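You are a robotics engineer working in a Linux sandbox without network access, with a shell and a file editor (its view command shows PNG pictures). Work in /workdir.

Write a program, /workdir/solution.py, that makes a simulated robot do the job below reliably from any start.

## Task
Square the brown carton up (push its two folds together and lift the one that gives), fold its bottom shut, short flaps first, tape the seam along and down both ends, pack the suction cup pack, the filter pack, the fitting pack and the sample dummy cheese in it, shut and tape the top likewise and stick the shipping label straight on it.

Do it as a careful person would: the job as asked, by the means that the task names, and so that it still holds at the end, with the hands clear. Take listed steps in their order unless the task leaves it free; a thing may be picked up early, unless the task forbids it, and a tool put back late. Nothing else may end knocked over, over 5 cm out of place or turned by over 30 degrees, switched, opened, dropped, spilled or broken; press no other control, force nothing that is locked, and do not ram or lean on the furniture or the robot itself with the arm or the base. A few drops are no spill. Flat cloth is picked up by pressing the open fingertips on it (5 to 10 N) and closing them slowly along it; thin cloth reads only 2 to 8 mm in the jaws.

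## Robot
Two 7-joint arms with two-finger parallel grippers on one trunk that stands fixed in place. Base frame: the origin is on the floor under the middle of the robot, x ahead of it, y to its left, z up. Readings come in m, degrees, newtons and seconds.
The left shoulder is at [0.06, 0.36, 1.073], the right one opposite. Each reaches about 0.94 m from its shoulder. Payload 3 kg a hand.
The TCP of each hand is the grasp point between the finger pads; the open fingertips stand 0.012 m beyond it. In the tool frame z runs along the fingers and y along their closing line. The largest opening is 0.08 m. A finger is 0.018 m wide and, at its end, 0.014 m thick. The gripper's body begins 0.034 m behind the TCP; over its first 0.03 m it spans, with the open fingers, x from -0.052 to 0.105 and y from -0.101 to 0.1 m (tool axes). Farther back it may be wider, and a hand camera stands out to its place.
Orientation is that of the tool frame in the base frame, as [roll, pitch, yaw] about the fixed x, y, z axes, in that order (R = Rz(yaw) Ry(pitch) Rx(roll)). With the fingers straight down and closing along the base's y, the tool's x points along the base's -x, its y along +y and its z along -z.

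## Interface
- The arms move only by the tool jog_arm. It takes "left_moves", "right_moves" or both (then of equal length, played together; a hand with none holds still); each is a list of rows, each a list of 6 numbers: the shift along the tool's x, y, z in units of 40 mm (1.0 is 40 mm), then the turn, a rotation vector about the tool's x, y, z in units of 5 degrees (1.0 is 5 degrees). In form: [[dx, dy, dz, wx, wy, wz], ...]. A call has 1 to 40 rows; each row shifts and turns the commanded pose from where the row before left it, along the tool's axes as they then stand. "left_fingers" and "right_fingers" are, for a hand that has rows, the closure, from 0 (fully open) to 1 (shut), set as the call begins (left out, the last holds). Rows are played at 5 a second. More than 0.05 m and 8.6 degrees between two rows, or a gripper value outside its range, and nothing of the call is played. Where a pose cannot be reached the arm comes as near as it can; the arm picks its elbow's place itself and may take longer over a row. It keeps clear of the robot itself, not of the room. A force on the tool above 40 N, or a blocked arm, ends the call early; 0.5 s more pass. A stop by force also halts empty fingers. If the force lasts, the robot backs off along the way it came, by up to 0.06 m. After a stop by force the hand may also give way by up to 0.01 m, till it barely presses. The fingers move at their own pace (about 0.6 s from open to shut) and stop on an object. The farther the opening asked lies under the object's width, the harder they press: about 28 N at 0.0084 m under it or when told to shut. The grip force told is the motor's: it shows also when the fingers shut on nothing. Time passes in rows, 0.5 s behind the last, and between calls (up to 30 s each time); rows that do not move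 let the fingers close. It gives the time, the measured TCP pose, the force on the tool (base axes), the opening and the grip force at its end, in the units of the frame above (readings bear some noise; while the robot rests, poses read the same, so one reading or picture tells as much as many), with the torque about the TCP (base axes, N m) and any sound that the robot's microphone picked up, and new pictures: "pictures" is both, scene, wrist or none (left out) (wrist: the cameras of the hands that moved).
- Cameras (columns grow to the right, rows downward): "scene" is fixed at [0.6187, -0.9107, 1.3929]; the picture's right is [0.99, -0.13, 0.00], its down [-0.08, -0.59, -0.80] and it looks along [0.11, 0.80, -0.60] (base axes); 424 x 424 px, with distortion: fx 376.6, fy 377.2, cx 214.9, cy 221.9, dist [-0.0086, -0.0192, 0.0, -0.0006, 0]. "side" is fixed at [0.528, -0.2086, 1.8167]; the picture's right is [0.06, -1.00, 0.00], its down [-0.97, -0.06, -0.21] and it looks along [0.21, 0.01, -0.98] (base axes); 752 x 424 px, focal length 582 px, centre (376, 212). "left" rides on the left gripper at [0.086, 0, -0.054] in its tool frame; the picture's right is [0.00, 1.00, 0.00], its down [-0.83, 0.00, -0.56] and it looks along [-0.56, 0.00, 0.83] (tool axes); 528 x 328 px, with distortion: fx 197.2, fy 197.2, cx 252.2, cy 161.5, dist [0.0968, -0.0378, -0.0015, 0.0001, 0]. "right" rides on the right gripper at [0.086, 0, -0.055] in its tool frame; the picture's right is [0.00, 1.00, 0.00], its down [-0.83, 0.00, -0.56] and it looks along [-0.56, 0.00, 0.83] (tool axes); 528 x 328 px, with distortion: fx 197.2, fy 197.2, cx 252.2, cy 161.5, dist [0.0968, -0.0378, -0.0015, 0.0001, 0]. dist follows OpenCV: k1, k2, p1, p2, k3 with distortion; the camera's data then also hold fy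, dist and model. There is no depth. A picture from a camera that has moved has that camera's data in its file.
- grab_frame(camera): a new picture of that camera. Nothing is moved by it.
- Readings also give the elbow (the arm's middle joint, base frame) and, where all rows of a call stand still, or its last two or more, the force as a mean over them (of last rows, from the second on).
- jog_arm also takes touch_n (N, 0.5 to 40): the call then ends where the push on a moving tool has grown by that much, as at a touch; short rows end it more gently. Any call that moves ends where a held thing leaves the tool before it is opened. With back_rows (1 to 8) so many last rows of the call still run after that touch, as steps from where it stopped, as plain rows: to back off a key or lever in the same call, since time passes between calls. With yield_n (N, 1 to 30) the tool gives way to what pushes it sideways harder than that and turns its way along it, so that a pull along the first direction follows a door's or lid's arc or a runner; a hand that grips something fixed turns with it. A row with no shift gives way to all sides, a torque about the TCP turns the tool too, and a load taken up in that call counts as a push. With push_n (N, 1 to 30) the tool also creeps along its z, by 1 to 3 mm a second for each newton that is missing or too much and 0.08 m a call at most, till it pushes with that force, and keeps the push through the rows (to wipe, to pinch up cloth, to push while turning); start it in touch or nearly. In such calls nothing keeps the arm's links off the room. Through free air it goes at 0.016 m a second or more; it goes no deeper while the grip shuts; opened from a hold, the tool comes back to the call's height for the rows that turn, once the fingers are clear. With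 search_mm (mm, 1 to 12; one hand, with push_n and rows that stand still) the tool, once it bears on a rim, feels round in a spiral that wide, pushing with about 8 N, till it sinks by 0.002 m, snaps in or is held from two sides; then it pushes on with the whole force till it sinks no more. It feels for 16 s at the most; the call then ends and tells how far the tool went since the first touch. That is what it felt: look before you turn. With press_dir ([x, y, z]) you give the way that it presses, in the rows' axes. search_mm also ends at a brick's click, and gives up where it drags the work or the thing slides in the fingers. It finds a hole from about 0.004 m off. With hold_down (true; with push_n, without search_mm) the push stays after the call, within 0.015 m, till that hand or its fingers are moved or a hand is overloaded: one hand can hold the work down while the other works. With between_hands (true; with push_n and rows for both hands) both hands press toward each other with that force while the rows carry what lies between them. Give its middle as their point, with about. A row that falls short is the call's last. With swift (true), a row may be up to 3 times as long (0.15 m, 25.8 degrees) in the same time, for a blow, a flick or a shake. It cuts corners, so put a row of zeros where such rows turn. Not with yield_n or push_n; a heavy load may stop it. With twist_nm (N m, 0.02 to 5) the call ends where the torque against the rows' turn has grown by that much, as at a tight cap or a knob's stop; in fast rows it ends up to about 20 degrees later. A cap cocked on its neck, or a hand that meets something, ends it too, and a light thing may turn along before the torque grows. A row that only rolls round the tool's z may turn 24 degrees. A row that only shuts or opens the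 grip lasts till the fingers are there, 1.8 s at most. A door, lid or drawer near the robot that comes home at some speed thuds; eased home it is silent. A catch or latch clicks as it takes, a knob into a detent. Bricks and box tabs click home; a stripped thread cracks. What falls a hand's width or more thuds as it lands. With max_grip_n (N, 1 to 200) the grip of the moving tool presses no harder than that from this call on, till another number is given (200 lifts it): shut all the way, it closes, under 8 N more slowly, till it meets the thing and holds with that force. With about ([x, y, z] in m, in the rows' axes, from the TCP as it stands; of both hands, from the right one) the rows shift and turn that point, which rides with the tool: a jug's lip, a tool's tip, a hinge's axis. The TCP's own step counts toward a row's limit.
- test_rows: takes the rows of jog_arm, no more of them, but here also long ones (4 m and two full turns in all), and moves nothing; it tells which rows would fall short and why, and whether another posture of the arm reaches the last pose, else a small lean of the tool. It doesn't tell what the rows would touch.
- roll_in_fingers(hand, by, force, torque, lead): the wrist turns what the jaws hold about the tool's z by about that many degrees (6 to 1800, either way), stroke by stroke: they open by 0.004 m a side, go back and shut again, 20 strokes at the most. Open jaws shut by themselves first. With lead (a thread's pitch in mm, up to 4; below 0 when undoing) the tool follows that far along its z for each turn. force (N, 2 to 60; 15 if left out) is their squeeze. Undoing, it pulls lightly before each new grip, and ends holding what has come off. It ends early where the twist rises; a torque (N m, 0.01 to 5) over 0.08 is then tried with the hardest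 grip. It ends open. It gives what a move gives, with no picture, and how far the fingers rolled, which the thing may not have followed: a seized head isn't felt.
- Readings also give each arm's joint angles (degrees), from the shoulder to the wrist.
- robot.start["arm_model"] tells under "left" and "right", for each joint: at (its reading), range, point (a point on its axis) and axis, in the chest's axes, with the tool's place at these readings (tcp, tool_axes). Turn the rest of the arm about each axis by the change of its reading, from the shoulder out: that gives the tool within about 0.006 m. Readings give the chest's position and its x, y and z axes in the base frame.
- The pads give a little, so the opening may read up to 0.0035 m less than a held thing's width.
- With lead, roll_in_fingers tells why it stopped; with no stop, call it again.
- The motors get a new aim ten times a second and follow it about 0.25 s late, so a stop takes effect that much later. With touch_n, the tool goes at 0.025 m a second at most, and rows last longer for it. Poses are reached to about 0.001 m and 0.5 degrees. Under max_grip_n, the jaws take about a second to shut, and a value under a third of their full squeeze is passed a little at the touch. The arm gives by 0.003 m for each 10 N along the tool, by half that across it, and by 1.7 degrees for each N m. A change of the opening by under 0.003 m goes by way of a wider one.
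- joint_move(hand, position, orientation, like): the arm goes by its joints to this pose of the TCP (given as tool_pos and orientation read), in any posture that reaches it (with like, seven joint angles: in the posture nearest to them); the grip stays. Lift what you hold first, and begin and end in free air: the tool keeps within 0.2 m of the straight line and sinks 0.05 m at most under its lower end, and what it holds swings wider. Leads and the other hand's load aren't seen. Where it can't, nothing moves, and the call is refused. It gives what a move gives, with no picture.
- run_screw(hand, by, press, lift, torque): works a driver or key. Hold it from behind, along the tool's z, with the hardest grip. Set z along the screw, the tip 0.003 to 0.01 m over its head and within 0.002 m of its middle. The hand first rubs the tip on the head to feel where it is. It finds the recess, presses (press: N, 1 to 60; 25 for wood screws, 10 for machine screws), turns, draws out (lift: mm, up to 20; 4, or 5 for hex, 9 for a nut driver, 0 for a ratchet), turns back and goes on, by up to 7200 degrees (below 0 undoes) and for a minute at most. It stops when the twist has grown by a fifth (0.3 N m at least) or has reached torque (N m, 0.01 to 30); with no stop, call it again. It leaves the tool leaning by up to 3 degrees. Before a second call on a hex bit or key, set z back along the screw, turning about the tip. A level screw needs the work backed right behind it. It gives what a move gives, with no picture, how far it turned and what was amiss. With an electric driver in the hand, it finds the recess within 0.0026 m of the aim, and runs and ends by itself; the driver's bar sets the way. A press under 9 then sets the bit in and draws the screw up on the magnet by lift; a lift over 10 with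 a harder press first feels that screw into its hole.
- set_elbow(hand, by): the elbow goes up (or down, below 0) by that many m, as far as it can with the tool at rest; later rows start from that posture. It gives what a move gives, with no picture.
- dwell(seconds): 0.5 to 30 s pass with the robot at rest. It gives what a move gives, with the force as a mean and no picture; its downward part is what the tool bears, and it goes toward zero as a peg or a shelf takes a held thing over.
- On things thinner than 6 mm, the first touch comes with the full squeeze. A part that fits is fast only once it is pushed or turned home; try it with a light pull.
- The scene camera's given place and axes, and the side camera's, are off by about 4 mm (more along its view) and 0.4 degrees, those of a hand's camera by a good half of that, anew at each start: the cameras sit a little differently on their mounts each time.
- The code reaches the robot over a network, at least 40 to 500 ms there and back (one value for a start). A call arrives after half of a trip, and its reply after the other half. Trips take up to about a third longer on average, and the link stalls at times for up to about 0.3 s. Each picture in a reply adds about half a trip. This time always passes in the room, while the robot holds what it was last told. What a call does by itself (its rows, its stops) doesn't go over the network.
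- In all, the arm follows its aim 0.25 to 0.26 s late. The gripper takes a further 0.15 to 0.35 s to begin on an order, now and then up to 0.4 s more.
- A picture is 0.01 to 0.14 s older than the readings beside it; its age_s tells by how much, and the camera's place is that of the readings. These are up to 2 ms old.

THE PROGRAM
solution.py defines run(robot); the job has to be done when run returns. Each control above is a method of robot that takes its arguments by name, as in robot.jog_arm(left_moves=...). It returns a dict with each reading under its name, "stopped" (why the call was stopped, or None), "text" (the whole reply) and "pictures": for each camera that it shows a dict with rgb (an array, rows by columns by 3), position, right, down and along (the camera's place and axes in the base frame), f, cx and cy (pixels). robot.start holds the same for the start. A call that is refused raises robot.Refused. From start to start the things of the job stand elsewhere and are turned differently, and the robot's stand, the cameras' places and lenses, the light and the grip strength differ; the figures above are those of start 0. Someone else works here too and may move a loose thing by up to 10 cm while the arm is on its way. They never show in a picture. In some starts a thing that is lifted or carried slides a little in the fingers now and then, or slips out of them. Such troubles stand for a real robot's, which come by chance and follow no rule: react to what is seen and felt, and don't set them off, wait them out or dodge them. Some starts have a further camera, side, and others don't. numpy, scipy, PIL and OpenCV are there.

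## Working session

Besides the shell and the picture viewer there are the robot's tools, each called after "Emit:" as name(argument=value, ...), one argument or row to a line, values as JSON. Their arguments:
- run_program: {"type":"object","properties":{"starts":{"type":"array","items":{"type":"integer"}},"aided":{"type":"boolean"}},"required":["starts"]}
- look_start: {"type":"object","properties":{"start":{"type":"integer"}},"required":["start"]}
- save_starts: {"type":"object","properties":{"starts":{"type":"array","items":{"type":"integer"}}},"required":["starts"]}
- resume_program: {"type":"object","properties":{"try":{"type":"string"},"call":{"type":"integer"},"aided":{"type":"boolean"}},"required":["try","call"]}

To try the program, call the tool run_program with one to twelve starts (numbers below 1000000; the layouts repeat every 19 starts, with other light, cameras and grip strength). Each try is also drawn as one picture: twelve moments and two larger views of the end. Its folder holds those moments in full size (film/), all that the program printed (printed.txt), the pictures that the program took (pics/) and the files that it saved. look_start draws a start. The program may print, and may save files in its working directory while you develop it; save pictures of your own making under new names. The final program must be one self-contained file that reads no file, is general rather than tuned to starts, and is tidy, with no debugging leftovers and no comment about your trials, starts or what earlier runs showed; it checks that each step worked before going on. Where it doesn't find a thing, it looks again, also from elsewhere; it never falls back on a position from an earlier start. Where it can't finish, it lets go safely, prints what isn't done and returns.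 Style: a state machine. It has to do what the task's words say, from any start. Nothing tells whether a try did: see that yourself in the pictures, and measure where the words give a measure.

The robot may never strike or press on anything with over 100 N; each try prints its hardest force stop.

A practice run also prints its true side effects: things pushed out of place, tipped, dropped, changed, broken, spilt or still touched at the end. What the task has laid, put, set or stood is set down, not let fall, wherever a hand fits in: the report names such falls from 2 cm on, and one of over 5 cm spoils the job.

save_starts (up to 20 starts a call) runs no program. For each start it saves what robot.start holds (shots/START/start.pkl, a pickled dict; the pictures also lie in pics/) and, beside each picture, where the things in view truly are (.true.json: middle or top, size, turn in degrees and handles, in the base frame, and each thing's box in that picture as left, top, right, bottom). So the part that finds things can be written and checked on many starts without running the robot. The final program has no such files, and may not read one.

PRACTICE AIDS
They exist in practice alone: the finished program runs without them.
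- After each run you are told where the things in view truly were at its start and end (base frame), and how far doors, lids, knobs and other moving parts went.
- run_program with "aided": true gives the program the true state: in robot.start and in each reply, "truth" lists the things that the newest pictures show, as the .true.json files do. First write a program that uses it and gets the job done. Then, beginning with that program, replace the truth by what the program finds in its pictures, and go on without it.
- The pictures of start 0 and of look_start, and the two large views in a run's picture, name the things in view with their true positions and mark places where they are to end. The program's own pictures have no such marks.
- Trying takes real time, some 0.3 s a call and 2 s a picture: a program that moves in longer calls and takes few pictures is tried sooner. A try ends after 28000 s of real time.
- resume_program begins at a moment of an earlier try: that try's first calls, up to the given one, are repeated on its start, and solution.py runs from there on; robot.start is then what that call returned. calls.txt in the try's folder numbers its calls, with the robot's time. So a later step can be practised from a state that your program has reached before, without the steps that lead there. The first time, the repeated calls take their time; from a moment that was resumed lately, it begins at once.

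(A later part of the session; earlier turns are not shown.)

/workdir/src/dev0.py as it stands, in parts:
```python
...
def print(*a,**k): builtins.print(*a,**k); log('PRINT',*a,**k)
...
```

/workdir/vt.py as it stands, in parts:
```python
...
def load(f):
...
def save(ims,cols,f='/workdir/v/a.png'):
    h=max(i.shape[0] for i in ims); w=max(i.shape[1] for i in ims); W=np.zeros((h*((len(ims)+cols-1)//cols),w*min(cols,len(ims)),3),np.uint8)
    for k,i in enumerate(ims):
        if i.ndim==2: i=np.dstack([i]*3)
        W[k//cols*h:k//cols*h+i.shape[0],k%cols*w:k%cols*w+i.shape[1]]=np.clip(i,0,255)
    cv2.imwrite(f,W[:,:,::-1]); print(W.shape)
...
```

View /workdir/v/a.png

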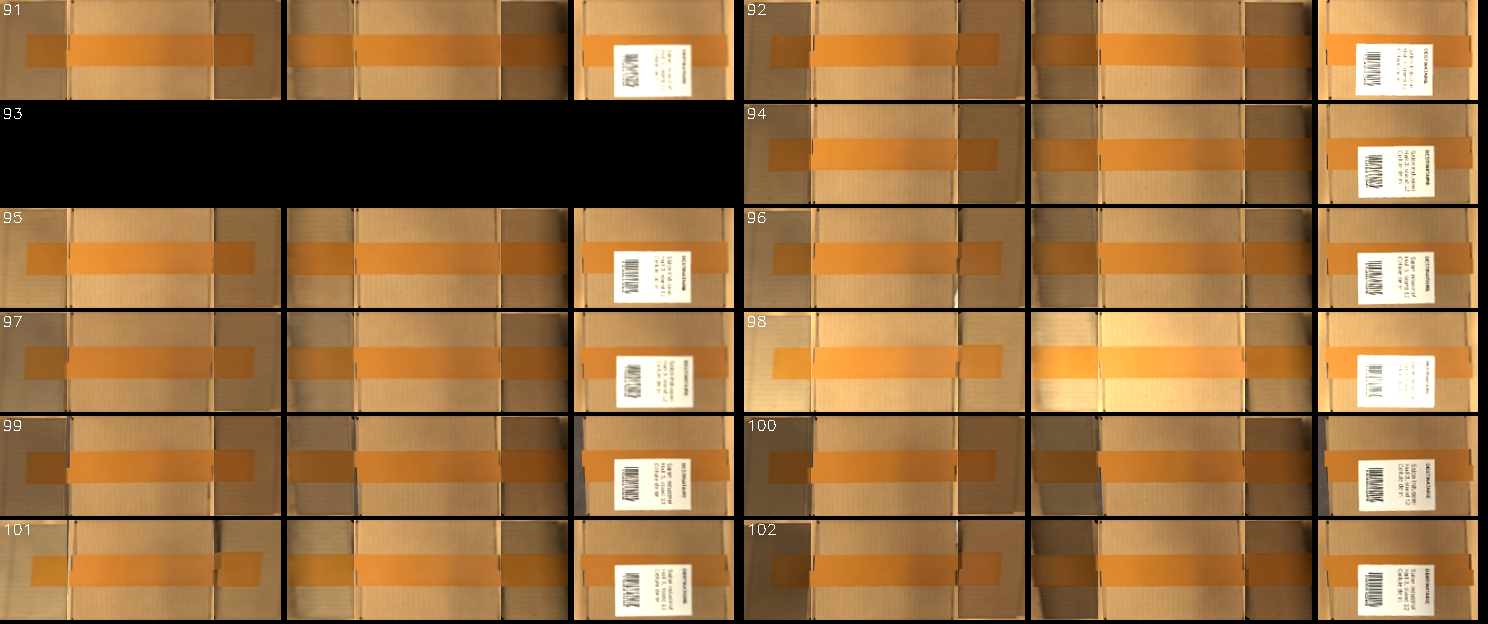

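```bash
cd /workdir && rm -f v/a.png; python3 - <<'EOF'
exec(open('/workdir/vt.py').read())
import glob
a=cv2.imread('runs/055_start91/film/00_0s.png')[:,:,::-1]; print(a.shape)
fs=sorted(glob.glob('runs/055_start91/shot_*right.pkl'))
best=None
ims=[]
for f in fs:
    p=pickle.load(open(f,'rb'))
    if p['extra']['state'] in('take_gun',): ims.append(load(f).rgb[::-1,::-1]); break
ims=[cv2.resize(np.ascontiguousarray(ims[0][:130,130:430]),None,fx=3,fy=3,interpolation=cv2.INTER_CUBIC)]
h,w=a.shape[:2]
ims.append(cv2.resize(np.ascontiguousarray(a[int(.33*h):int(.8*h),int(.58*w):]),None,fx=3,fy=3,interpolation=cv2.INTER_CUBIC))
save(ims,2)
EOF
sed -n '/STATE take_gun/,$p' runs/055_start93/log.txt | cut -c1-170 | sed -n '1,75p'
```

```text
(400, 640, 3)
(564, 1800, 3)
STATE take_gun call 76 t=238 03:42:13
# 77 travel:1196 t=242 R[0.762 -0.543 0.989] F[0.4 -0.3 0.5] w0.0794 g0 q[-16 52 5 48 -7 94 -12]
# 78 look right ['see_gun', 'look_from']
    find gun (array([ 0.7369, -0.5726,  0.7401]), np.float64(30.2), 0.73) None
# 79 travel_down:1361 t=246 R[0.759 -0.560 0.801] F[0.4 -0.2 0.1] w0.0552 g0 q[-37 50 22 94 2 25 -56]
# 80 reach_in:1220 t=248 R[0.758 -0.559 0.768] F[-0.6 -0.5 -1.4] w0.0552 g0 q[-36 54 22 93 2 22 -57]
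# 81 take_gun:1636 t=250 R[0.758 -0.559 0.768] F[0.2 0.4 0.6] w0.0219 g42 q[-37 54 22 93 2 22 -57]
# 82 take_gun:1639 t=253 R[0.759 -0.560 0.837] F[-1.1 -1.1 0.1] w0.0000 g29 q[-38 46 23 96 3 27 -56] STOP stopped in row 8 (right hand): the held thing left the tool; the
PRINT take_gun: stopped in row 8 (right hand): the held thing left the tool; the commanded pose is now the measured one
# 83 open_and_rise:1179 t=255 R[0.759 -0.559 0.837] F[0.5 -0.8 -0.5] w0.0199 g0 q[-38 46 23 96 3 27 -56]
# 84 open_and_rise:1181 t=256 R[0.746 -0.566 0.889] F[-0.3 -0.5 -0.9] w0.0199 g0 q[-41 39 25 100 4 31 -57]
# 85 travel:1196 t=259 R[0.663 -0.601 1.082] F[1.1 -0.8 0.0] w0.0199 g0 q[-31 28 14 76 -11 91 -16]
STATE take_gun call 85 t=259 03:42:39
# 86 travel:1196 t=262 R[0.759 -0.544 0.986] F[0.5 -0.2 0.5] w0.0800 g0 q[-20 52 13 50 -13 94 -10]
# 87 look right ['see_gun', 'look_from']
    find gun (array([ 0.7364, -0.5722,  0.7401]), np.float64(30.5), 0.73) None
# 88 travel_down:1361 t=266 R[0.760 -0.558 0.801] F[-0.6 -0.7 -0.1] w0.0558 g0 q[-42 52 28 94 -8 25 -50]
# 89 reach_in:1220 t=268 R[0.758 -0.558 0.769] F[0.2 -0.5 0.6] w0.0558 g0 q[-42 56 27 93 -9 23 -51]
# 90 take_gun:1636 t=270 R[0.759 -0.558 0.770] F[0.7 -0.8 0.4] w0.0221 g40 q[-42 56 27 93 -9 23 -50]
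# 91 take_gun:1639 t=274 R[0.758 -0.559 0.878] F[0.0 -0.7 -4.6] w0.0221 g41 q[-45 44 31 97 -6 31 -49]
STATE aim_gun call 91 t=274 03:43:00
# 92 aim_gun:1684 t=282 R[0.818 -0.221 1.153] F[0.0 -0.7 -4.3] w0.0221 g41 q[-22 40 36 67 29 67 79]
# 93 look left ['g', 'aim_gun']
    roller -0.0625 tilt 41.0 None
# 94 aim_gun:1690 t=285 R[0.817 -0.222 1.155] F[0.3 0.5 -3.9] w0.0221 g41 q[-28 46 42 66 40 71 72]
# 95 look left ['g', 'aim_gun']
    roller -0.009500000000000001 tilt 23.866094643217007 None
# 96 aim_gun:1690 t=287 R[0.817 -0.221 1.154] F[0.5 -0.3 -3.7] w0.0221 g40 q[-28 47 43 66 41 72 71]
# 97 look left ['g', 'aim_gun']
    roller 0.0015 tilt 21.26174102898599 None
# 98 aim_gun:1695 t=290 R[0.845 -0.220 1.075] F[0.1 0.2 -3.9] w0.0221 g41 q[-21 60 39 51 37 77 77]
# 99 roller_touch:1675 t=292 R[0.831 -0.221 1.076] F[1.3 -1.1 -3.8] w0.0221 g40 q[-24 55 40 61 39 74 74] >>heard: rip STOP touch
    rollerplace 0.1217 -0.0475
STATE tape_far_half call 99 t=292 03:43:37
    rollerplace 0.1205 -0.0475
# 100 roll_on_end:1714 t=294 R[0.828 -0.220 1.076] F[2.9 -0.3 -3.8] w0.0221 g41 q[-25 54 40 62 39 73 73]
# 101 roll_on_end:1714 t=295 R[0.825 -0.221 1.077] F[4.5 -0.2 -3.9] w0.0221 g41 q[-26 53 40 64 40 72 72]
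# 102 roll_on_end:1714 t=297 R[0.823 -0.222 1.077] F[6.4 0.2 -4.1] w0.0221 g41 q[-26 53 40 65 40 72 72]
# 103 roll_on_end:1714 t=299 R[0.824 -0.222 1.086] F[5.7 0.9 -4.3] w0.0221 g42 q[-26 52 40 64 40 73 73]
# 104 roll_on_end:1714 t=301 R[0.823 -0.222 1.096] F[4.8 -0.4 -4.3] w0.0221 g41 q[-26 52 40 64 40 73 73] >>heard: rip
# 105 roll_on_end:1714 t=303 R[0.822 -0.222 1.106] F[5.4 0.4 -5.4] w0.0221 g41 q[-26 51 40 64 40 73 74]
# 106 roll_on_end:1714 t=305 R[0.822 -0.222 1.117] F[6.1 -0.3 -4.7] w0.0221 g41 q[-26 50 40 63 40 74 75] >>heard: rip
# 107 tape_far_half:1732 t=306 R[0.817 -0.219 1.117] F[0.2 0.0 -3.8] w0.0221 g41 q[-28 48 42 68 42 71 69]
# 108 tape_far_half:1735 t=309 R[0.799 -0.220 1.139] F[-0.6 0.4 -0.2] w0.0000 g22 q[-31 43 43 74 44 70 67] >>heard: snap, thud STOP stopped in row 9 (right hand): the hel
PRINT tape_far_half: stopped in row 9 (right hand): the held thing left the tool; the commanded pose is now the measured one
STATE shift_hold call 108 t=309 03:44:04
# 109 shift_hold:1746 t=314 L[0.693 -0.104 0.967] F[0.0 -1.0 0.1] w0.0560 g0 q[13 44 25 82 20 41 -72]
# 110 shift_hold:1749 t=316 L[0.694 -0.156 0.938] F[-1.5 1.4 4.8] w0.0559 g0 q[19 52 24 72 17 41 -69]
# 111 shift_hold:1750 t=318 L[0.695 -0.156 0.929] F[-1.6 2.0 13.4] w0.0555 g0 q[19 53 24 71 17 41 -70]
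STATE tape_near_half call 111 t=318 03:44:12
# 112 roll:1720 t=323 R[0.676 -0.221 1.133] F[-0.2 0.0 0.4] w0.0000 g21 q[-48 18 50 109 63 68 46]
# 113 roll:1720 t=326 R[0.613 -0.224 1.124] F[0.0 0.0 -0.5] w0.0000 g22 q[-54 2 51 124 76 74 30]
# 114 roll:1720 t=329 R[0.551 -0.222 1.109] F[-0.6 0.4 -0.2] w0.0000 g21 q[-57 -14 50 138 87 82 14]
# 115 roll:1720 t=332 R[0.499 -0.225 1.093] F[-0.4 -0.1 0.3] w0.0000 g22 q[-53 -23 44 149 93 88 2]
# 116 roll:1720 t=334 R[0.461 -0.223 1.074] F[-0.7 0.1 0.5] w0.0000 g22 q[-51 -30 42 157 97 92 -7]
# 117 roll:1720 t=336 R[0.438 -0.226 1.065] F[-0.1 0.4 0.2] w0.0000 g21 q[-49 -32 40 162 98 94 -12]
STATE cut_tape call 117 t=336 03:44:29
# 118 cut_tape:1761 t=339 R[0.415 -0.224 1.048] F[-0.3 -0.8 0.5] w0.0000 g22 q[-48 -35 40 166 99 95 -14]
# 119 roller_touch:1675 t=342 R[0.442 -0.224 1.049] F[0.7 0.6 0.4] w0.0000 g22 q[-51 -29 43 161 98 92 -14]
PRINT cut_tape: the tape gun's roller has missed the carton
STATE cut_tape call 119 t=342 03:44:34
# 120 cut_tape:1761 t=346 R[0.415 -0.225 1.047] F[0.2 -0.2 -0.2] w0.0000 g21 q[-49 -34 40 166 98 95 -14]
# 121 roller_touch:1675 t=348 R[0.442 -0.224 1.048] F[0.4 -0.2 0.3] w0.0000 g22 q[-50 -28 42 161 98 92 -14]
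PRINT cut_tape: the tape gun's roller has missed the carton
STATE cut_tape call 121 t=348 03:44:40
# 122 cut_tape:1761 t=352 R[0.416 -0.225 1.048] F[-0.3 0.8 -0.2] w0.0000 g22 q[-48 -35 40 166 98 95 -14]
# 123 roller_touch:1675 t=354 R[0.443 -0.226 1.048] F[-0.5 -0.5 -0.4] w0.0000 g22 q[-51 -29 43 161 98 92 -15]
PRINT cut_tape: the tape gun's roller has missed the carton
STATE cut_tape call 123 t=354 03:44:46
# 124 cut_tape:1761 t=358 R[0.415 -0.225 1.047] F[-0.2 -1.1 -0.4] w0.0000 g22 q[-49 -34 40 166 98 95 -14]
# 125 roller_touch:1675 t=361 R[0.441 -0.223 1.048] F[-0.2 0.3 1.1] w0.0000 g22 q[-50 -29 42 162 98 92 -15]
PRINT cut_tape: the tape gun's roller has missed the carton
STATE cut_tape call 125 t=361 03:44:53
# 126 cut_tape:1761 t=364 R[0.416 -0.225 1.048] F[0.0 1.0 0.1] w0.0000 g22 q[-48 -34 40 166 98 95 -14]
# 127 roller_touch:1675 t=367 R[0.442 -0.224 1.047] F[0.6 0.1 0.0] w0.0000 g22 q[-51 -29 43 162 99 92 -15]
```

View /workdir/v/a.png

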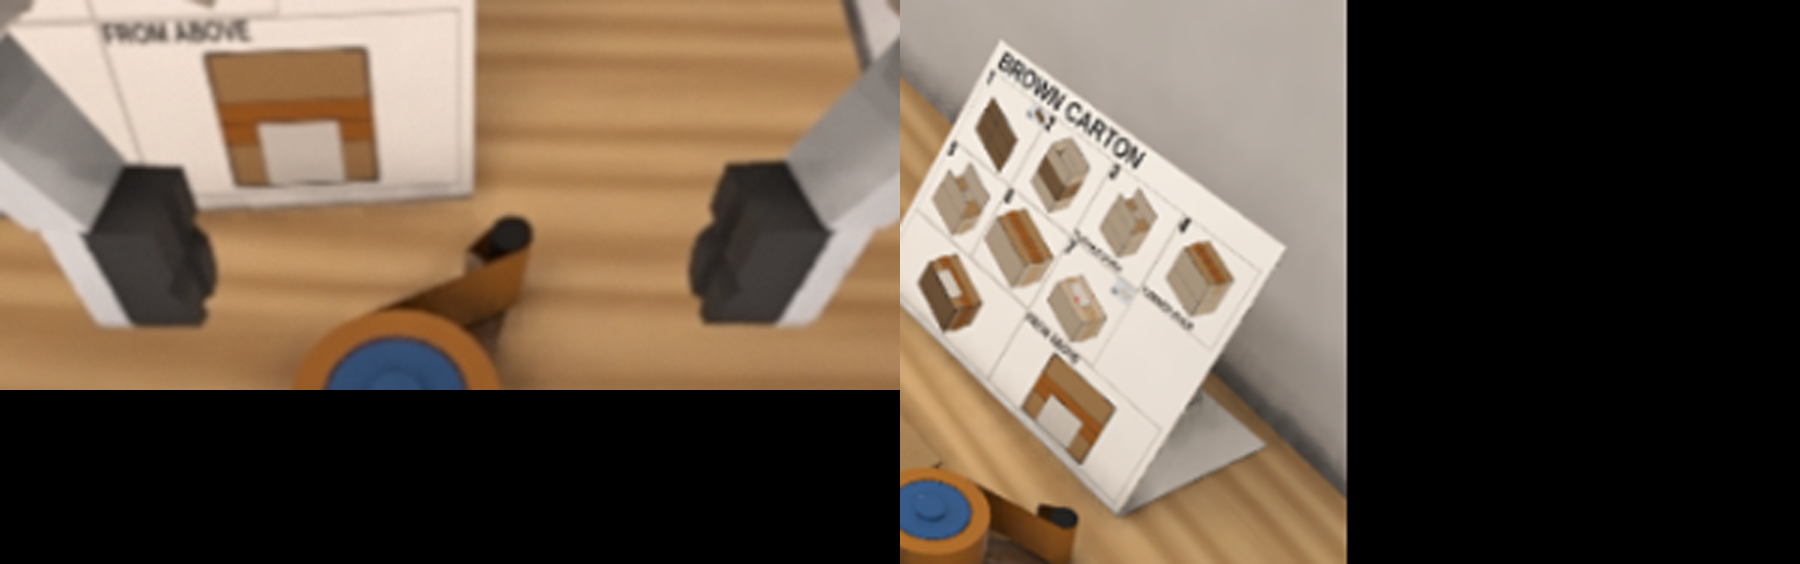

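```bash
cd /workdir && sed -n '/STATE clear_room/,/STATE lay_straight/p' runs/055_start100/log.txt | cut -c1-190 | head -70
```

```text
STATE clear_room call 10 t=18 03:38:16
# 11 travel:1196 t=32 R[0.663 -0.601 1.082] F[0.3 -0.6 0.7] w0.0797 g0 q[-14 28 -8 76 -1 90 -22]
# 12 travel:1196 t=35 L[0.704 -0.097 0.859] F[-0.3 0.0 0.7] w0.0801 g0 q[28 63 14 52 -13 66 -30]
# 13 look left ['shift_item', 'hover']
    find suction cup pack at 0.705 -0.095 yaw 110 score 0.85
# 14 travel_down:1361 t=38 L[0.706 -0.095 0.799] F[-0.3 -0.2 -0.5] w0.0680 g0 q[29 69 13 50 -14 62 -30]
# 15 reach_in:1220 t=40 L[0.704 -0.095 0.768] F[0.3 0.4 0.1] w0.0680 g0 q[29 72 12 47 -14 61 -31]
# 16 pick:1355 t=42 L[0.704 -0.095 0.768] F[0.3 -0.4 -0.3] w0.0445 g45 q[29 72 12 48 -14 61 -31]
# 17 pick:1357 t=43 L[0.706 -0.095 0.828] F[-0.1 -0.9 -1.0] w0.0445 g45 q[29 66 13 51 -13 65 -30]
# 18 shift_item:1386 t=46 L[0.638 0.168 0.783] F[0.6 -0.8 0.6] w0.0445 g45 q[5 37 13 112 -15 32 -49]
# 19 set_down:1370 t=48 L[0.635 0.168 0.768] F[-0.6 0.4 0.3] w0.0445 g45 q[6 39 12 112 -16 30 -48] STOP touch
# 20 set_down:1371 t=50 L[0.635 0.168 0.768] F[1.2 -0.3 0.0] w0.0684 g0 q[5 39 13 112 -16 30 -48]
# 21 shift_item:1400 t=51 L[0.635 0.168 0.859] F[-0.2 0.0 -0.3] w0.0684 g0 q[3 28 16 115 -12 39 -51]
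# 22 shift_item:1401 t=53 L[0.635 0.168 0.859] F[-0.2 -0.6 -0.1] w0.0803 g0 q[3 28 16 115 -12 39 -51]
# 23 look left ['clear_room', 'shift_item']
    find suction cup pack at 0.636 0.167 yaw 102 score 0.80
STATE clear_room call 23 t=53 03:38:52
# 24 travel:1196 t=58 L[0.662 0.458 1.082] F[0.3 -0.8 0.3] w0.0803 g0 q[-9 20 1 87 -2 87 -8]
# 25 travel:1196 t=64 R[0.817 -0.129 0.862] F[0.0 1.2 0.4] w0.0797 g0 q[8 64 18 50 -17 68 -110]
# 26 look right ['shift_item', 'hover']
    find filter pack at 0.836 -0.098 yaw 133 score 0.80
STATE clear_room call 26 t=64 03:39:02
# 27 travel:1196 t=70 R[0.834 -0.099 0.861] F[-1.0 0.2 -0.7] w0.0797 g0 q[12 57 9 67 1 41 -28]
# 28 look right ['shift_item', 'hover']
    find filter pack at 0.837 -0.098 yaw 133 score 0.75
# 29 travel_down:1361 t=71 R[0.835 -0.102 0.803] F[0.0 1.0 0.7] w0.0797 g0 q[11 63 10 65 1 36 -30]
# 30 reach_in:1220 t=73 R[0.834 -0.101 0.772] F[0.2 -0.1 -0.1] w0.0797 g0 q[12 67 9 62 1 36 -30]
# 31 pick:1355 t=76 R[0.834 -0.101 0.772] F[0.9 0.3 0.3] w0.0615 g45 q[12 67 9 62 1 36 -30]
# 32 pick:1357 t=77 R[0.833 -0.101 0.831] F[0.6 -0.1 0.3] w0.0615 g45 q[12 60 9 66 1 38 -29]
# 33 travel:1196 t=81 R[0.624 0.083 0.786] F[-0.1 0.3 -0.8] w0.0615 g44 q[23 49 16 98 -5 20 -30]
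# 34 set_down:1370 t=82 R[0.623 0.081 0.772] F[-0.1 -0.9 0.9] w0.0615 g45 q[23 50 15 97 -5 19 -30] STOP touch
# 35 set_down:1371 t=84 R[0.623 0.080 0.772] F[0.2 -0.5 -0.6] w0.0801 g0 q[23 50 15 97 -5 19 -30]
# 36 shift_item:1400 t=86 R[0.623 0.080 0.861] F[-0.3 -0.1 -1.3] w0.0801 g0 q[21 40 18 101 -4 26 -30]
# 37 shift_item:1401 t=87 R[0.623 0.081 0.861] F[0.1 0.1 0.6] w0.0801 g0 q[21 40 18 101 -4 26 -30]
# 38 look right ['clear_room', 'shift_item']
    find filter pack at 0.625 0.084 yaw 157 score 0.74
STATE clear_room call 38 t=87 03:39:27
# 39 travel:1196 t=95 R[0.665 -0.599 1.081] F[-0.1 0.1 -0.6] w0.0801 g0 q[-16 28 -6 76 -3 90 -21]
# 40 travel:1196 t=98 L[0.707 0.104 0.870] F[-0.3 -0.3 0.7] w0.0803 g0 q[9 40 15 92 -12 50 -31]
# 41 look left ['shift_item', 'hover']
    find fitting pack at 0.708 0.105 yaw 67 score 0.83
# 42 travel_down:1361 t=100 L[0.708 0.105 0.792] F[0.5 -0.5 0.1] w0.0047 g0 q[10 48 13 90 -14 44 -31]
# 43 shift_item:1394 t=102 L[0.708 0.104 0.780] F[-0.4 0.0 -0.5] w0.0047 g0 q[11 50 13 89 -14 43 -30] STOP touch
# 44 shift_item:1396 t=104 L[0.708 0.105 0.780] F[-1.2 -0.7 5.1] w0.0047 g0 q[11 50 13 89 -14 42 -30]
# 45 shift_item:1397 t=105 L[0.711 0.108 0.780] F[0.2 0.0 0.1] w0.0047 g0 q[10 50 12 89 -14 43 -31] STOP stopped in row 3 (left hand): the force on the tool passed its limit at 40 N (the rea
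PRINT clear_room: stopped in row 3 (left hand): the force on the tool passed its limit at 40 N (the readings are from after the stop); the commanded pose is now the measured one
# 46 open_and_rise:1179 t=107 R[0.665 -0.599 1.081] F[0.5 0.8 0.8] w0.0801 g0 q[-16 28 -6 76 -3 90 -21]
# 47 open_and_rise:1179 t=108 L[0.711 0.108 0.780] F[-1.4 0.0 0.4] w0.0244 g0 q[10 50 12 89 -14 43 -31]
# 48 open_and_rise:1181 t=110 L[0.711 0.108 0.835] F[-0.3 0.2 -0.6] w0.0244 g0 q[10 44 14 91 -13 47 -31]
# 49 travel:1196 t=113 L[0.663 0.180 1.081] F[-0.2 0.0 -0.7] w0.0244 g0 q[9 24 8 82 1 89 17]
STATE clear_room call 49 t=113 03:39:51
# 50 travel:1196 t=119 L[0.708 0.105 0.870] F[1.0 0.3 1.1] w0.0796 g0 q[10 40 14 91 -12 50 -32]
# 51 look left ['shift_item', 'hover']
    find fitting pack at 0.710 0.106 yaw 67 score 0.84
# 52 travel_down:1361 t=121 L[0.710 0.105 0.792] F[-0.3 0.0 -0.3] w0.0041 g0 q[11 49 12 89 -14 44 -31]
# 53 shift_item:1394 t=122 L[0.711 0.106 0.780] F[0.7 -0.6 0.5] w0.0041 g0 q[11 50 12 89 -14 43 -31] STOP touch
# 54 shift_item:1396 t=125 L[0.711 0.106 0.780] F[-3.1 2.0 6.0] w0.0041 g0 q[11 50 12 89 -14 43 -31]
# 55 shift_item:1397 t=127 L[0.726 0.134 0.780] F[-0.8 0.9 1.5] w0.0041 g0 q[9 51 12 87 -14 43 -34] STOP stopped in row 7 (left hand): the force on the tool passed its limit at 40 N (the rea
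PRINT clear_room: stopped in row 7 (left hand): the force on the tool passed its limit at 40 N (the readings are from after the stop); the commanded pose is now the measured one
# 56 open_and_rise:1179 t=128 R[0.665 -0.599 1.081] F[0.7 -1.0 0.1] w0.0801 g0 q[-16 28 -6 76 -3 90 -21]
# 57 open_and_rise:1179 t=130 L[0.726 0.133 0.780] F[0.8 -0.4 -0.8] w0.0243 g0 q[9 51 12 87 -14 43 -34]
# 58 open_and_rise:1181 t=131 L[0.725 0.133 0.835] F[-0.7 -0.9 -0.3] w0.0243 g0 q[8 45 13 89 -12 48 -34]
# 59 travel:1196 t=134 L[0.664 0.180 1.081] F[-0.2 0.1 -0.8] w0.0243 g0 q[10 24 7 82 1 89 16]
STATE clear_room call 59 t=134 03:40:11
# 60 travel:1196 t=140 L[0.711 0.105 0.871] F[-0.1 -0.8 -0.9] w0.0801 g0 q[10 40 14 91 -11 50 -32]
# 61 look left ['shift_item', 'hover']
    find fitting pack at 0.718 0.121 yaw 67 score 0.84
STATE clear_room call 61 t=140 03:40:17
# 62 travel:1196 t=145 L[0.719 0.121 0.869] F[0.1 -0.6 -0.3] w0.0801 g0 q[13 40 9 90 -7 50 -6]
# 63 look left ['shift_item', 'hover']
```

View /workdir/runs/055_start93/film.png

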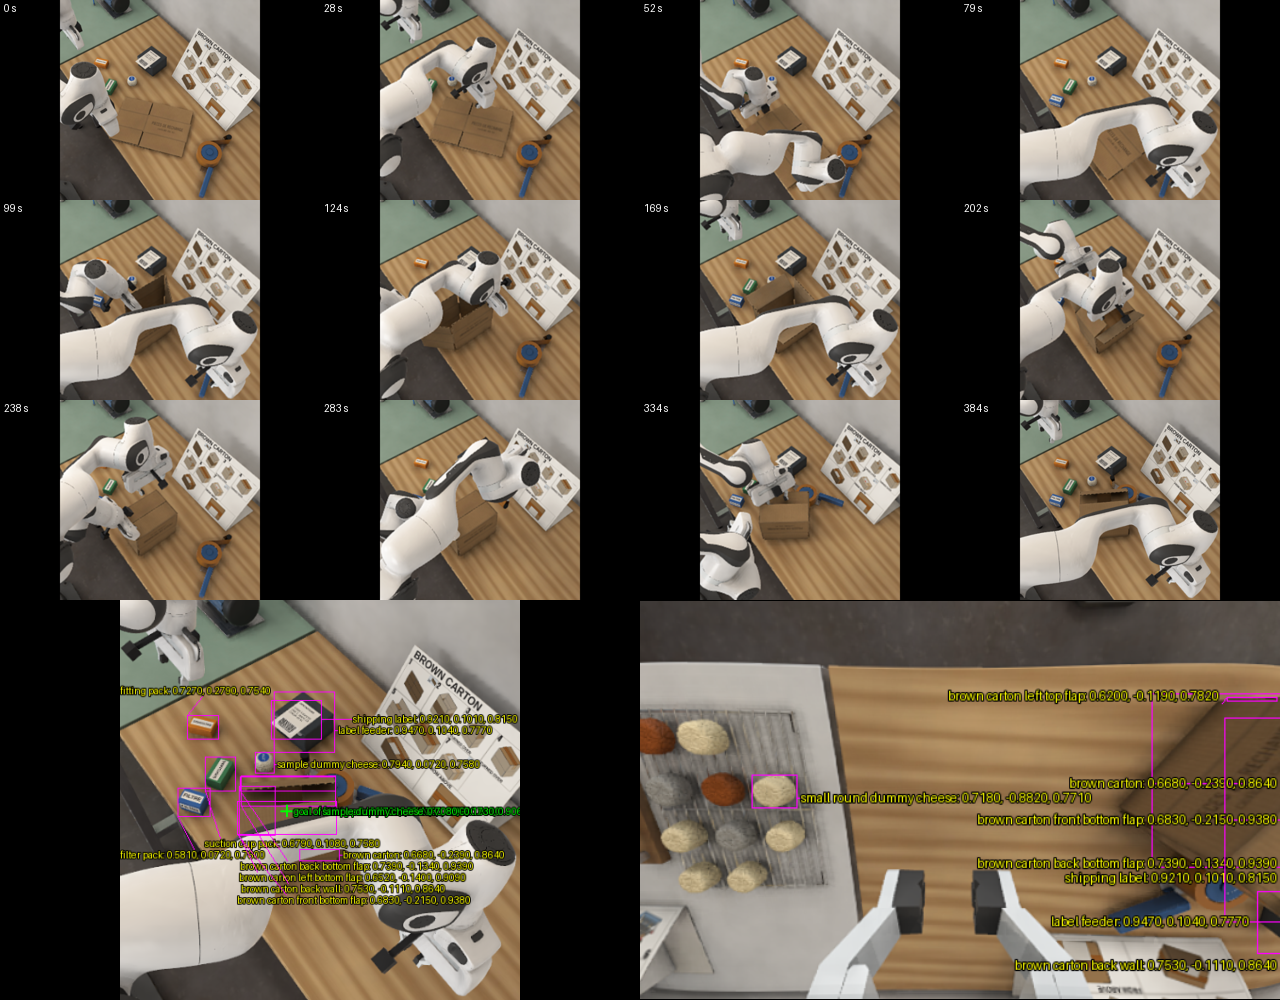

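```bash
cd /workdir && for d in runs/05[1-5]_start*; do awk -v d=$d '/shift_item/ && /w0.00[0-9]/ {print d, $0}' $d/log.txt | cut -c1-150; done | head -60; cat src/p5_plan.py | sed -n 1,140p
```

```text
runs/051_start43 # 232 shift_item:1293 t=661 L[0.711 0.104 0.780] F[1 -0 -0] w0.0034 q[16 49 7 89 -8 42 26] STOP touch
runs/051_start43 # 233 shift_item:1295 t=663 L[0.711 0.104 0.780] F[-1 2 6] w0.0035 q[16 49 7 89 -8 42 26]
runs/051_start43 # 234 shift_item:1296 t=666 L[0.685 0.147 0.780] F[-0 -2 6] w0.0035 q[13 44 7 100 -8 36 24]
runs/051_start43 # 235 shift_item:1299 t=668 L[0.686 0.148 0.867] F[1 -0 -0] w0.0035 q[12 34 8 102 -6 44 23]
runs/051_start44 # 29 shift_item:1293 t=68 L[0.855 0.061 0.785] F[-0 0 1] w0.0035 q[7 83 31 36 -17 49 -133] STOP touch
runs/051_start44 # 30 shift_item:1295 t=70 L[0.856 0.061 0.785] F[-0 2 4] w0.0034 q[8 83 30 34 -17 50 -133]
runs/051_start44 # 31 shift_item:1296 t=73 L[0.830 0.102 0.785] F[1 -2 6] w0.0028 q[-3 70 31 64 -19 37 -131]
runs/051_start44 # 32 shift_item:1299 t=75 L[0.830 0.103 0.872] F[-0 -0 0] w0.0033 q[-5 60 33 68 -17 42 -130]
runs/051_start44 # 38 shift_item:1293 t=90 L[0.821 0.105 0.782] F[1 0 0] w0.0047 q[7 74 20 46 -9 59 -73] STOP touch
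runs/051_start44 # 39 shift_item:1295 t=92 L[0.822 0.105 0.782] F[-1 1 6] w0.0048 q[7 74 20 46 -9 59 -73]
runs/051_start44 # 40 shift_item:1296 t=96 L[0.742 0.104 0.782] F[1 -0 3] w0.0048 q[2 55 21 84 -9 41 -70]
runs/051_start44 # 41 shift_item:1299 t=98 L[0.740 0.104 0.868] F[0 0 0] w0.0046 q[-0 46 23 86 -7 47 -69]
runs/051_start49 # 31 shift_item:1293 t=62 L[0.789 0.122 0.792] F[-1 -0 2] w0.0050 q[13 57 5 76 7 40 11] STOP touch
runs/051_start49 # 32 shift_item:1295 t=65 L[0.789 0.122 0.792] F[-2 0 5] w0.0049 q[13 57 5 76 7 40 11]
runs/051_start49 # 33 shift_item:1296 t=67 L[0.739 0.124 0.792] F[2 -0 5] w0.0049 q[14 48 6 92 7 31 11]
runs/051_start49 # 34 shift_item:1299 t=69 L[0.738 0.123 0.878] F[0 -1 -0] w0.0050 q[13 39 6 94 7 39 12]
runs/051_start49 # 42 shift_item:1293 t=90 R[0.868 -0.006 0.787] F[-0 -1 -0] w0.0047 q[15 84 22 37 -23 30 -152] STOP touch
runs/051_start49 # 43 shift_item:1295 t=92 R[0.869 -0.006 0.787] F[1 -0 5] w0.0046 q[15 84 21 37 -23 30 -152]
runs/051_start49 # 44 shift_item:1296 t=96 R[0.788 -0.025 0.787] F[2 0 3] w0.0046 q[11 61 14 81 -30 8 -137]
runs/051_start49 # 45 shift_item:1299 t=97 R[0.788 -0.026 0.873] F[-0 0 1] w0.0048 q[7 51 19 86 -29 15 -138]
runs/051_start57 # 29 shift_item:1293 t=66 L[0.778 0.042 0.783] F[0 0 0] w0.0038 q[22 60 2 72 -1 37 24] STOP touch
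runs/051_start57 # 30 shift_item:1295 t=68 L[0.778 0.042 0.783] F[-1 0 6] w0.0037 q[22 60 2 71 -1 37 24]
runs/051_start57 # 31 shift_item:1296 t=71 L[0.740 -0.029 0.783] F[1 2 5] w0.0040 q[29 59 1 73 -2 36 31]
runs/051_start57 # 32 shift_item:1299 t=73 L[0.738 -0.029 0.870] F[-1 -0 -0] w0.0036 q[29 50 1 77 -1 42 31]
runs/052_start59 # 233 shift_item:1304 t=696 L[0.654 -0.020 0.791] F[-0 0 0] w0.0046 q[-3 54 36 100 4 22 -77] STOP touch
runs/052_start59 # 234 shift_item:1306 t=698 L[0.654 -0.020 0.791] F[-1 -0 7] w0.0047 q[-3 54 36 100 4 22 -77]
runs/052_start59 # 235 shift_item:1307 t=703 L[0.681 0.084 0.791] F[-1 -1 6] w0.0047 q[-16 53 39 103 4 26 -85]
runs/052_start59 # 236 shift_item:1310 t=705 L[0.680 0.085 0.878] F[-1 0 -0] w0.0047 q[-20 43 43 106 6 32 -82]
runs/052_start61 # 15 shift_item:1304 t=35 L[0.817 0.121 0.791] F[0 -0 1] w0.0036 q[6 62 17 68 -18 40 -93] STOP touch
runs/052_start61 # 16 shift_item:1306 t=37 L[0.817 0.121 0.791] F[-2 1 5] w0.0037 q[6 62 17 68 -18 40 -93]
runs/052_start61 # 17 shift_item:1307 t=40 L[0.737 0.121 0.791] F[2 -0 5] w0.0031 q[4 49 16 94 -21 27 -87]
runs/052_start61 # 18 shift_item:1310 t=42 L[0.735 0.122 0.879] F[0 1 0] w0.0038 q[1 39 20 97 -18 34 -89]
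runs/052_start76 # 29 shift_item:1304 t=69 L[0.779 0.042 0.783] F[0 1 0] w0.0037 q[22 60 2 71 -1 36 24] STOP touch
runs/052_start76 # 30 shift_item:1306 t=72 L[0.781 0.041 0.783] F[0 -0 4] w0.0036 q[22 60 2 71 -1 36 24]
runs/052_start76 # 31 shift_item:1307 t=75 L[0.742 -0.026 0.783] F[0 1 4] w0.0037 q[29 59 1 73 -2 36 30]
runs/052_start76 # 32 shift_item:1310 t=77 L[0.740 -0.027 0.870] F[-0 0 0] w0.0037 q[29 50 1 76 -1 42 30]
runs/052_start76 # 38 shift_item:1304 t=89 L[0.736 -0.012 0.780] F[0 0 -0] w0.0049 q[28 64 1 60 -1 56 29] STOP touch
runs/052_start76 # 39 shift_item:1306 t=92 L[0.736 -0.012 0.780] F[1 -1 4] w0.0047 q[28 64 1 61 -1 55 29]
runs/052_start76 # 40 shift_item:1307 t=97 L[0.595 -0.012 0.780] F[3 -1 5] w0.0051 q[33 42 2 102 -2 35 36]
runs/052_start76 # 41 shift_item:1310 t=99 L[0.595 -0.012 0.868] F[1 1 -0] w0.0052 q[33 32 2 104 -2 44 36]
runs/053_start61 # 15 shift_item:1382 t=33 L[0.820 0.127 0.791] F[0 -0 1] w0.0037 q[8 63 15 66 -24 43 -90] STOP touch
runs/053_start61 # 16 shift_item:1384 t=35 L[0.820 0.127 0.791] F[-2 1 6] w0.0038 q[8 63 15 66 -24 43 -90]
runs/053_start61 # 17 shift_item:1385 t=38 L[0.771 0.128 0.792] F[1 -1 5] w0.0031 q[7 53 14 84 -26 34 -85]
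runs/053_start61 # 18 shift_item:1388 t=39 L[0.769 0.129 0.877] F[-0 0 -0] w0.0037 q[5 44 17 87 -24 41 -87]
runs/053_start81 # 233 shift_item:1382 t=644 L[0.708 0.105 0.780] F[-0 1 -0] w0.0049 q[16 49 7 90 -8 42 -34] STOP touch
runs/053_start81 # 234 shift_item:1384 t=646 L[0.709 0.105 0.780] F[-1 1 4] w0.0051 q[16 49 7 90 -8 42 -34]
runs/053_start81 # 235 shift_item:1385 t=649 L[0.684 0.149 0.780] F[2 -2 4] w0.0050 q[12 44 7 100 -8 37 -37]
runs/053_start81 # 236 shift_item:1388 t=650 L[0.683 0.150 0.867] F[-0 -1 -1] w0.0050 q[11 34 8 102 -6 44 -37]
runs/053_start81 # 288 shift_item:1382 t=785 L[0.653 -0.029 0.791] F[-1 0 2] w0.0049 q[8 50 26 98 25 24 -89] STOP touch
runs/053_start81 # 289 shift_item:1384 t=788 L[0.654 -0.029 0.791] F[0 0 5] w0.0048 q[8 50 26 98 25 24 -89]
runs/053_start81 # 290 shift_item:1385 t=792 L[0.625 0.077 0.791] F[1 -1 4] w0.0048 q[-8 43 32 114 28 21 -101]
runs/053_start81 # 291 shift_item:1388 t=794 L[0.625 0.078 0.879] F[0 0 -0] w0.0049 q[-10 31 34 117 29 28 -96]
runs/053_start82 # 29 shift_item:1382 t=57 L[0.853 0.064 0.785] F[1 -0 0] w0.0034 q[6 81 31 40 -17 48 -135] STOP touch
runs/053_start82 # 30 shift_item:1384 t=59 L[0.854 0.064 0.785] F[0 0 5] w0.0031 q[6 81 31 39 -17 48 -135]
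runs/053_start82 # 31 shift_item:1385 t=62 L[0.828 0.105 0.785] F[0 -2 5] w0.0027 q[-4 69 31 65 -18 37 -134]
runs/053_start82 # 32 shift_item:1388 t=64 L[0.828 0.107 0.872] F[0 0 -0] w0.0037 q[-6 60 34 70 -17 42 -132]
runs/053_start84 # 27 shift_item:1382 t=77 R[0.864 -0.049 0.791] F[0 -0 0] w0.0038 q[11 78 17 44 12 38 -56] STOP touch
runs/053_start84 # 28 shift_item:1384 t=80 R[0.863 -0.049 0.791] F[-2 -1 5] w0.0038 q[11 78 17 44 12 37 -56]
runs/053_start84 # 29 shift_item:1385 t=84 R[0.753 -0.050 0.791] F[0 -1 4] w0.0039 q[4 55 23 91 16 13 -61]
runs/053_start84 # 30 shift_item:1388 t=86 R[0.752 -0.051 0.879] F[0 -0 -0] w0.0037 q[3 44 23 95 16 20 -57]

# ---------------------------------------------------------------- planning room for the work

class Solid(NamedTuple):
    """An upright block that stands for something which the hands must keep off."""
    place: Place
    half: tuple
    top: float

    def gap(self, points):
        beside, above = self.place.outside(points, self.half), np.asarray(points)[..., 2] - self.top
        return np.hypot(np.maximum(beside, 0), np.maximum(above, 0)) + np.minimum(np.maximum(beside, above), 0)


def block(place, a, b, top):
    """A solid that spans the ranges a and b in the axes of place."""
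    return Solid(Place(place.at(np.mean(a), np.mean(b)), place.yaw), (np.ptp(a) / 2, np.ptp(b) / 2), top)


def footprint(place, a, b, pitch=0.01):
    """Points that cover the ranges a and b in the axes of place."""
    along, across = (np.linspace(*r, int(np.ceil(np.ptp(r) / pitch)) + 1) for r in (a, b))
    return (place.p + along[:, None, None] * place.along + across[None, :, None] * place.across).reshape(-1, 3)


def hand_points(pose, opening):
    """Points on the fingers, the gripper's body, its camera and the wrist."""
    finger = ((0.0, TIP), (0.014, TIP), (0.016, -0.01), (0.033, -0.034))
    points = [(x, s * (opening / 2 + y), z) for x in (-0.009, 0.009) for s in (1, -1) for y, z in finger]
    points += [(x, y, z) for x in (-0.032, 0.032) for y in np.linspace(-0.101, 0.101, 9) for z in (-0.034, -0.09)]
    points += [(x, y, z) for x in (-0.052, 0.06, 0.085, 0.105) for y in (-0.024, 0.024) for z in (-0.035, -0.07)]
    points += [(0.05 * cos(k), 0.05 * sin(k), z) for k in range(0, 360, 60) for z in (-0.13, -0.19)]
    return pose.p[..., None, :] + np.array(points) @ np.swapaxes(pose.R, -1, -2)


class Grip(NamedTuple):
    """A way to hold an item: pinched at this width or, with no width, pressed on from above to be slid."""
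    hand: str
    pose: Pose
    width: float

    @property
    def opening(self):
        return min(self.width + 0.022, OPENING) if self.width else 0.004

    @property
    def closure(self):
        return 1 - self.opening / OPENING

    def moved(self, old, new):
        """The same grip on the item when it lies at new instead of old."""
        return self._replace(pose=self.pose.turned(rot(Z, wrap(new.yaw - old.yaw, 180)), old.p).shifted(new.p - old.p))


class Site:
    """What is known of the table: its outline, what stands on it and where there is room."""

    MIDDLE, HALF, PITCH = (0.8, -0.25), (0.4, 0.8), 0.005
    SHEET = ((-0.18, 0.18), (-0.124, 0.124))

    def __init__(self, arms, table, shots, items, carton, gun, label):
        self.arms, self.table = arms, table
        self.items, self.carton, self.gun, self.label = items, carton, gun, label
        self.grid = level_grid((*self.MIDDLE, table), self.HALF, self.PITCH)
        wood = (np.max([s.sample(s.map("wood"), self.grid) for s in shots], axis=0) > 0.4).astype(np.uint8)
        wood = cv2.morphologyEx(wood, cv2.MORPH_OPEN, np.ones((3, 3), np.uint8))
        _, labels, stats, _ = cv2.connectedComponentsWithStats(wood)
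        top = np.zeros_like(wood)
        outline = cv2.convexHull(cv2.findNonZero((labels == 1 + stats[1:, cv2.CC_STAT_AREA].argmax()).astype(np.uint8)))
        cv2.fillConvexPoly(top, outline, 1)
        self.inset = self._distance(top)
        middle = np.abs(self.grid[:, 0, 1] + 0.2) < 0.15
        self.edge = float(np.median(self.grid[0, top[middle].argmax(axis=1), 0]))
        strange = (wood == 0) & (self.grid[..., 0] > self.edge + 0.25)
        for solid in self.fixed() + self.loose():
            strange &= solid.place.outside(self.grid, solid.half) > 0.035
        strange = cv2.morphologyEx(strange.astype(np.uint8), cv2.MORPH_OPEN, np.ones((7, 7), np.uint8))
        self.from_strange = self._distance(1 - strange) - self._distance(strange)

    def _distance(self, mask):
        return self.PITCH * cv2.distanceTransform(mask.astype(np.uint8), cv2.DIST_L2, 5)

    def _lookup(self, image, points):
        cell = np.round((np.asarray(points)[..., :2] - self.grid[0, 0, :2]) / self.PITCH).astype(int)
        return image[np.clip(cell[..., 1], 0, image.shape[0] - 1), np.clip(cell[..., 0], 0, image.shape[1] - 1)]

    def fixed(self):
        """The label feeder and the tape gun."""
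        t = self.table
        return [block(self.label, (-0.036, 0.088), (-0.062, 0.062), t + 0.077),
                block(self.label, (-0.058, 0.0), (-0.039, 0.039), t + 0.077),
                block(self.gun, (-0.062, 0.08), (-0.013, 0.013), t + 0.045),
                block(self.gun, (0.078, 0.178), (-0.028, 0.082), t + 0.06),
                block(self.gun, (0.1, 0.156), (-0.028, 0.082), t + 0.06),
                block(self.gun, (0.17, 0.25), (-0.048, 0.02), t + 0.06)]

    def loose(self, but=None):
        return [Solid(place, item.half, self.table + item.size[2]) for item, place in self.items.items() if item != but]

    def supposing(self, items):
        """The same site with just these items on it."""
        other = copy(self)
        other.items = items
        return other

    def shut_in(self, item, box):
        """Whether no hand could pinch this item beside the open carton when its turn comes."""
        left = {other: place for other, place in self.items.items() if ITEMS.index(other) >= ITEMS.index(item)}
        return not self.supposing(left).pinches(item, self.open_box(box))

    def open_box(self, box):
        """The upright carton with its long flaps spread."""
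        return [block(box, (-0.11, 0.11), (-0.146, 0.146), self.table + 0.145),
                block(box, (-0.11, 0.11), (-0.08, 0.08), self.table + 0.175)]

    def sheet(self):
        return [block(self.carton, *self.SHEET, self.table + 0.013)]

    def gap(self, points, solids):
        """How far these points are from the solids and from whatever else stands at the back of the table."""
        points = np.asarray(points)
        strange = self._lookup(self.from_strange, points) + 0.4 * np.maximum(points[..., 2] - self.table - 0.03, 0)
        return np.min([strange] + [solid.gap(points) for solid in solids], axis=0)

    def crowding(self, points, margin):
        return float(np.sum(np.maximum(margin - self.gap(points, self.fixed()), 0) ** 2)) * 1e4

    def room(self, hand, poses, opening, solids):
        """The hand's clearance in each of these poses; below 0 also where the arm can't reach it from above."""
        reached = np.minimum(self.arms.slack(hand, poses), self.arms.slack(hand, poses.up(0.09))) > 0
        reached &= self.arms.roll_margin(hand, poses) > 14
        points = hand_points(Pose(poses.p[reached], poses.R[reached]), opening)
        gaps = np.minimum(self.gap(points, self.fixed() + solids), 4 * (points[..., 2] - self.table - 0.002))
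        room = np.full(len(reached), -1.0)
        room[reached] = gaps.min(axis=-1, initial=1.0) - 0.005
        return room

    def work_spot(self):
        """Where the carton is to stand, its seam pointing at the robot."""
        def cost(box):
```

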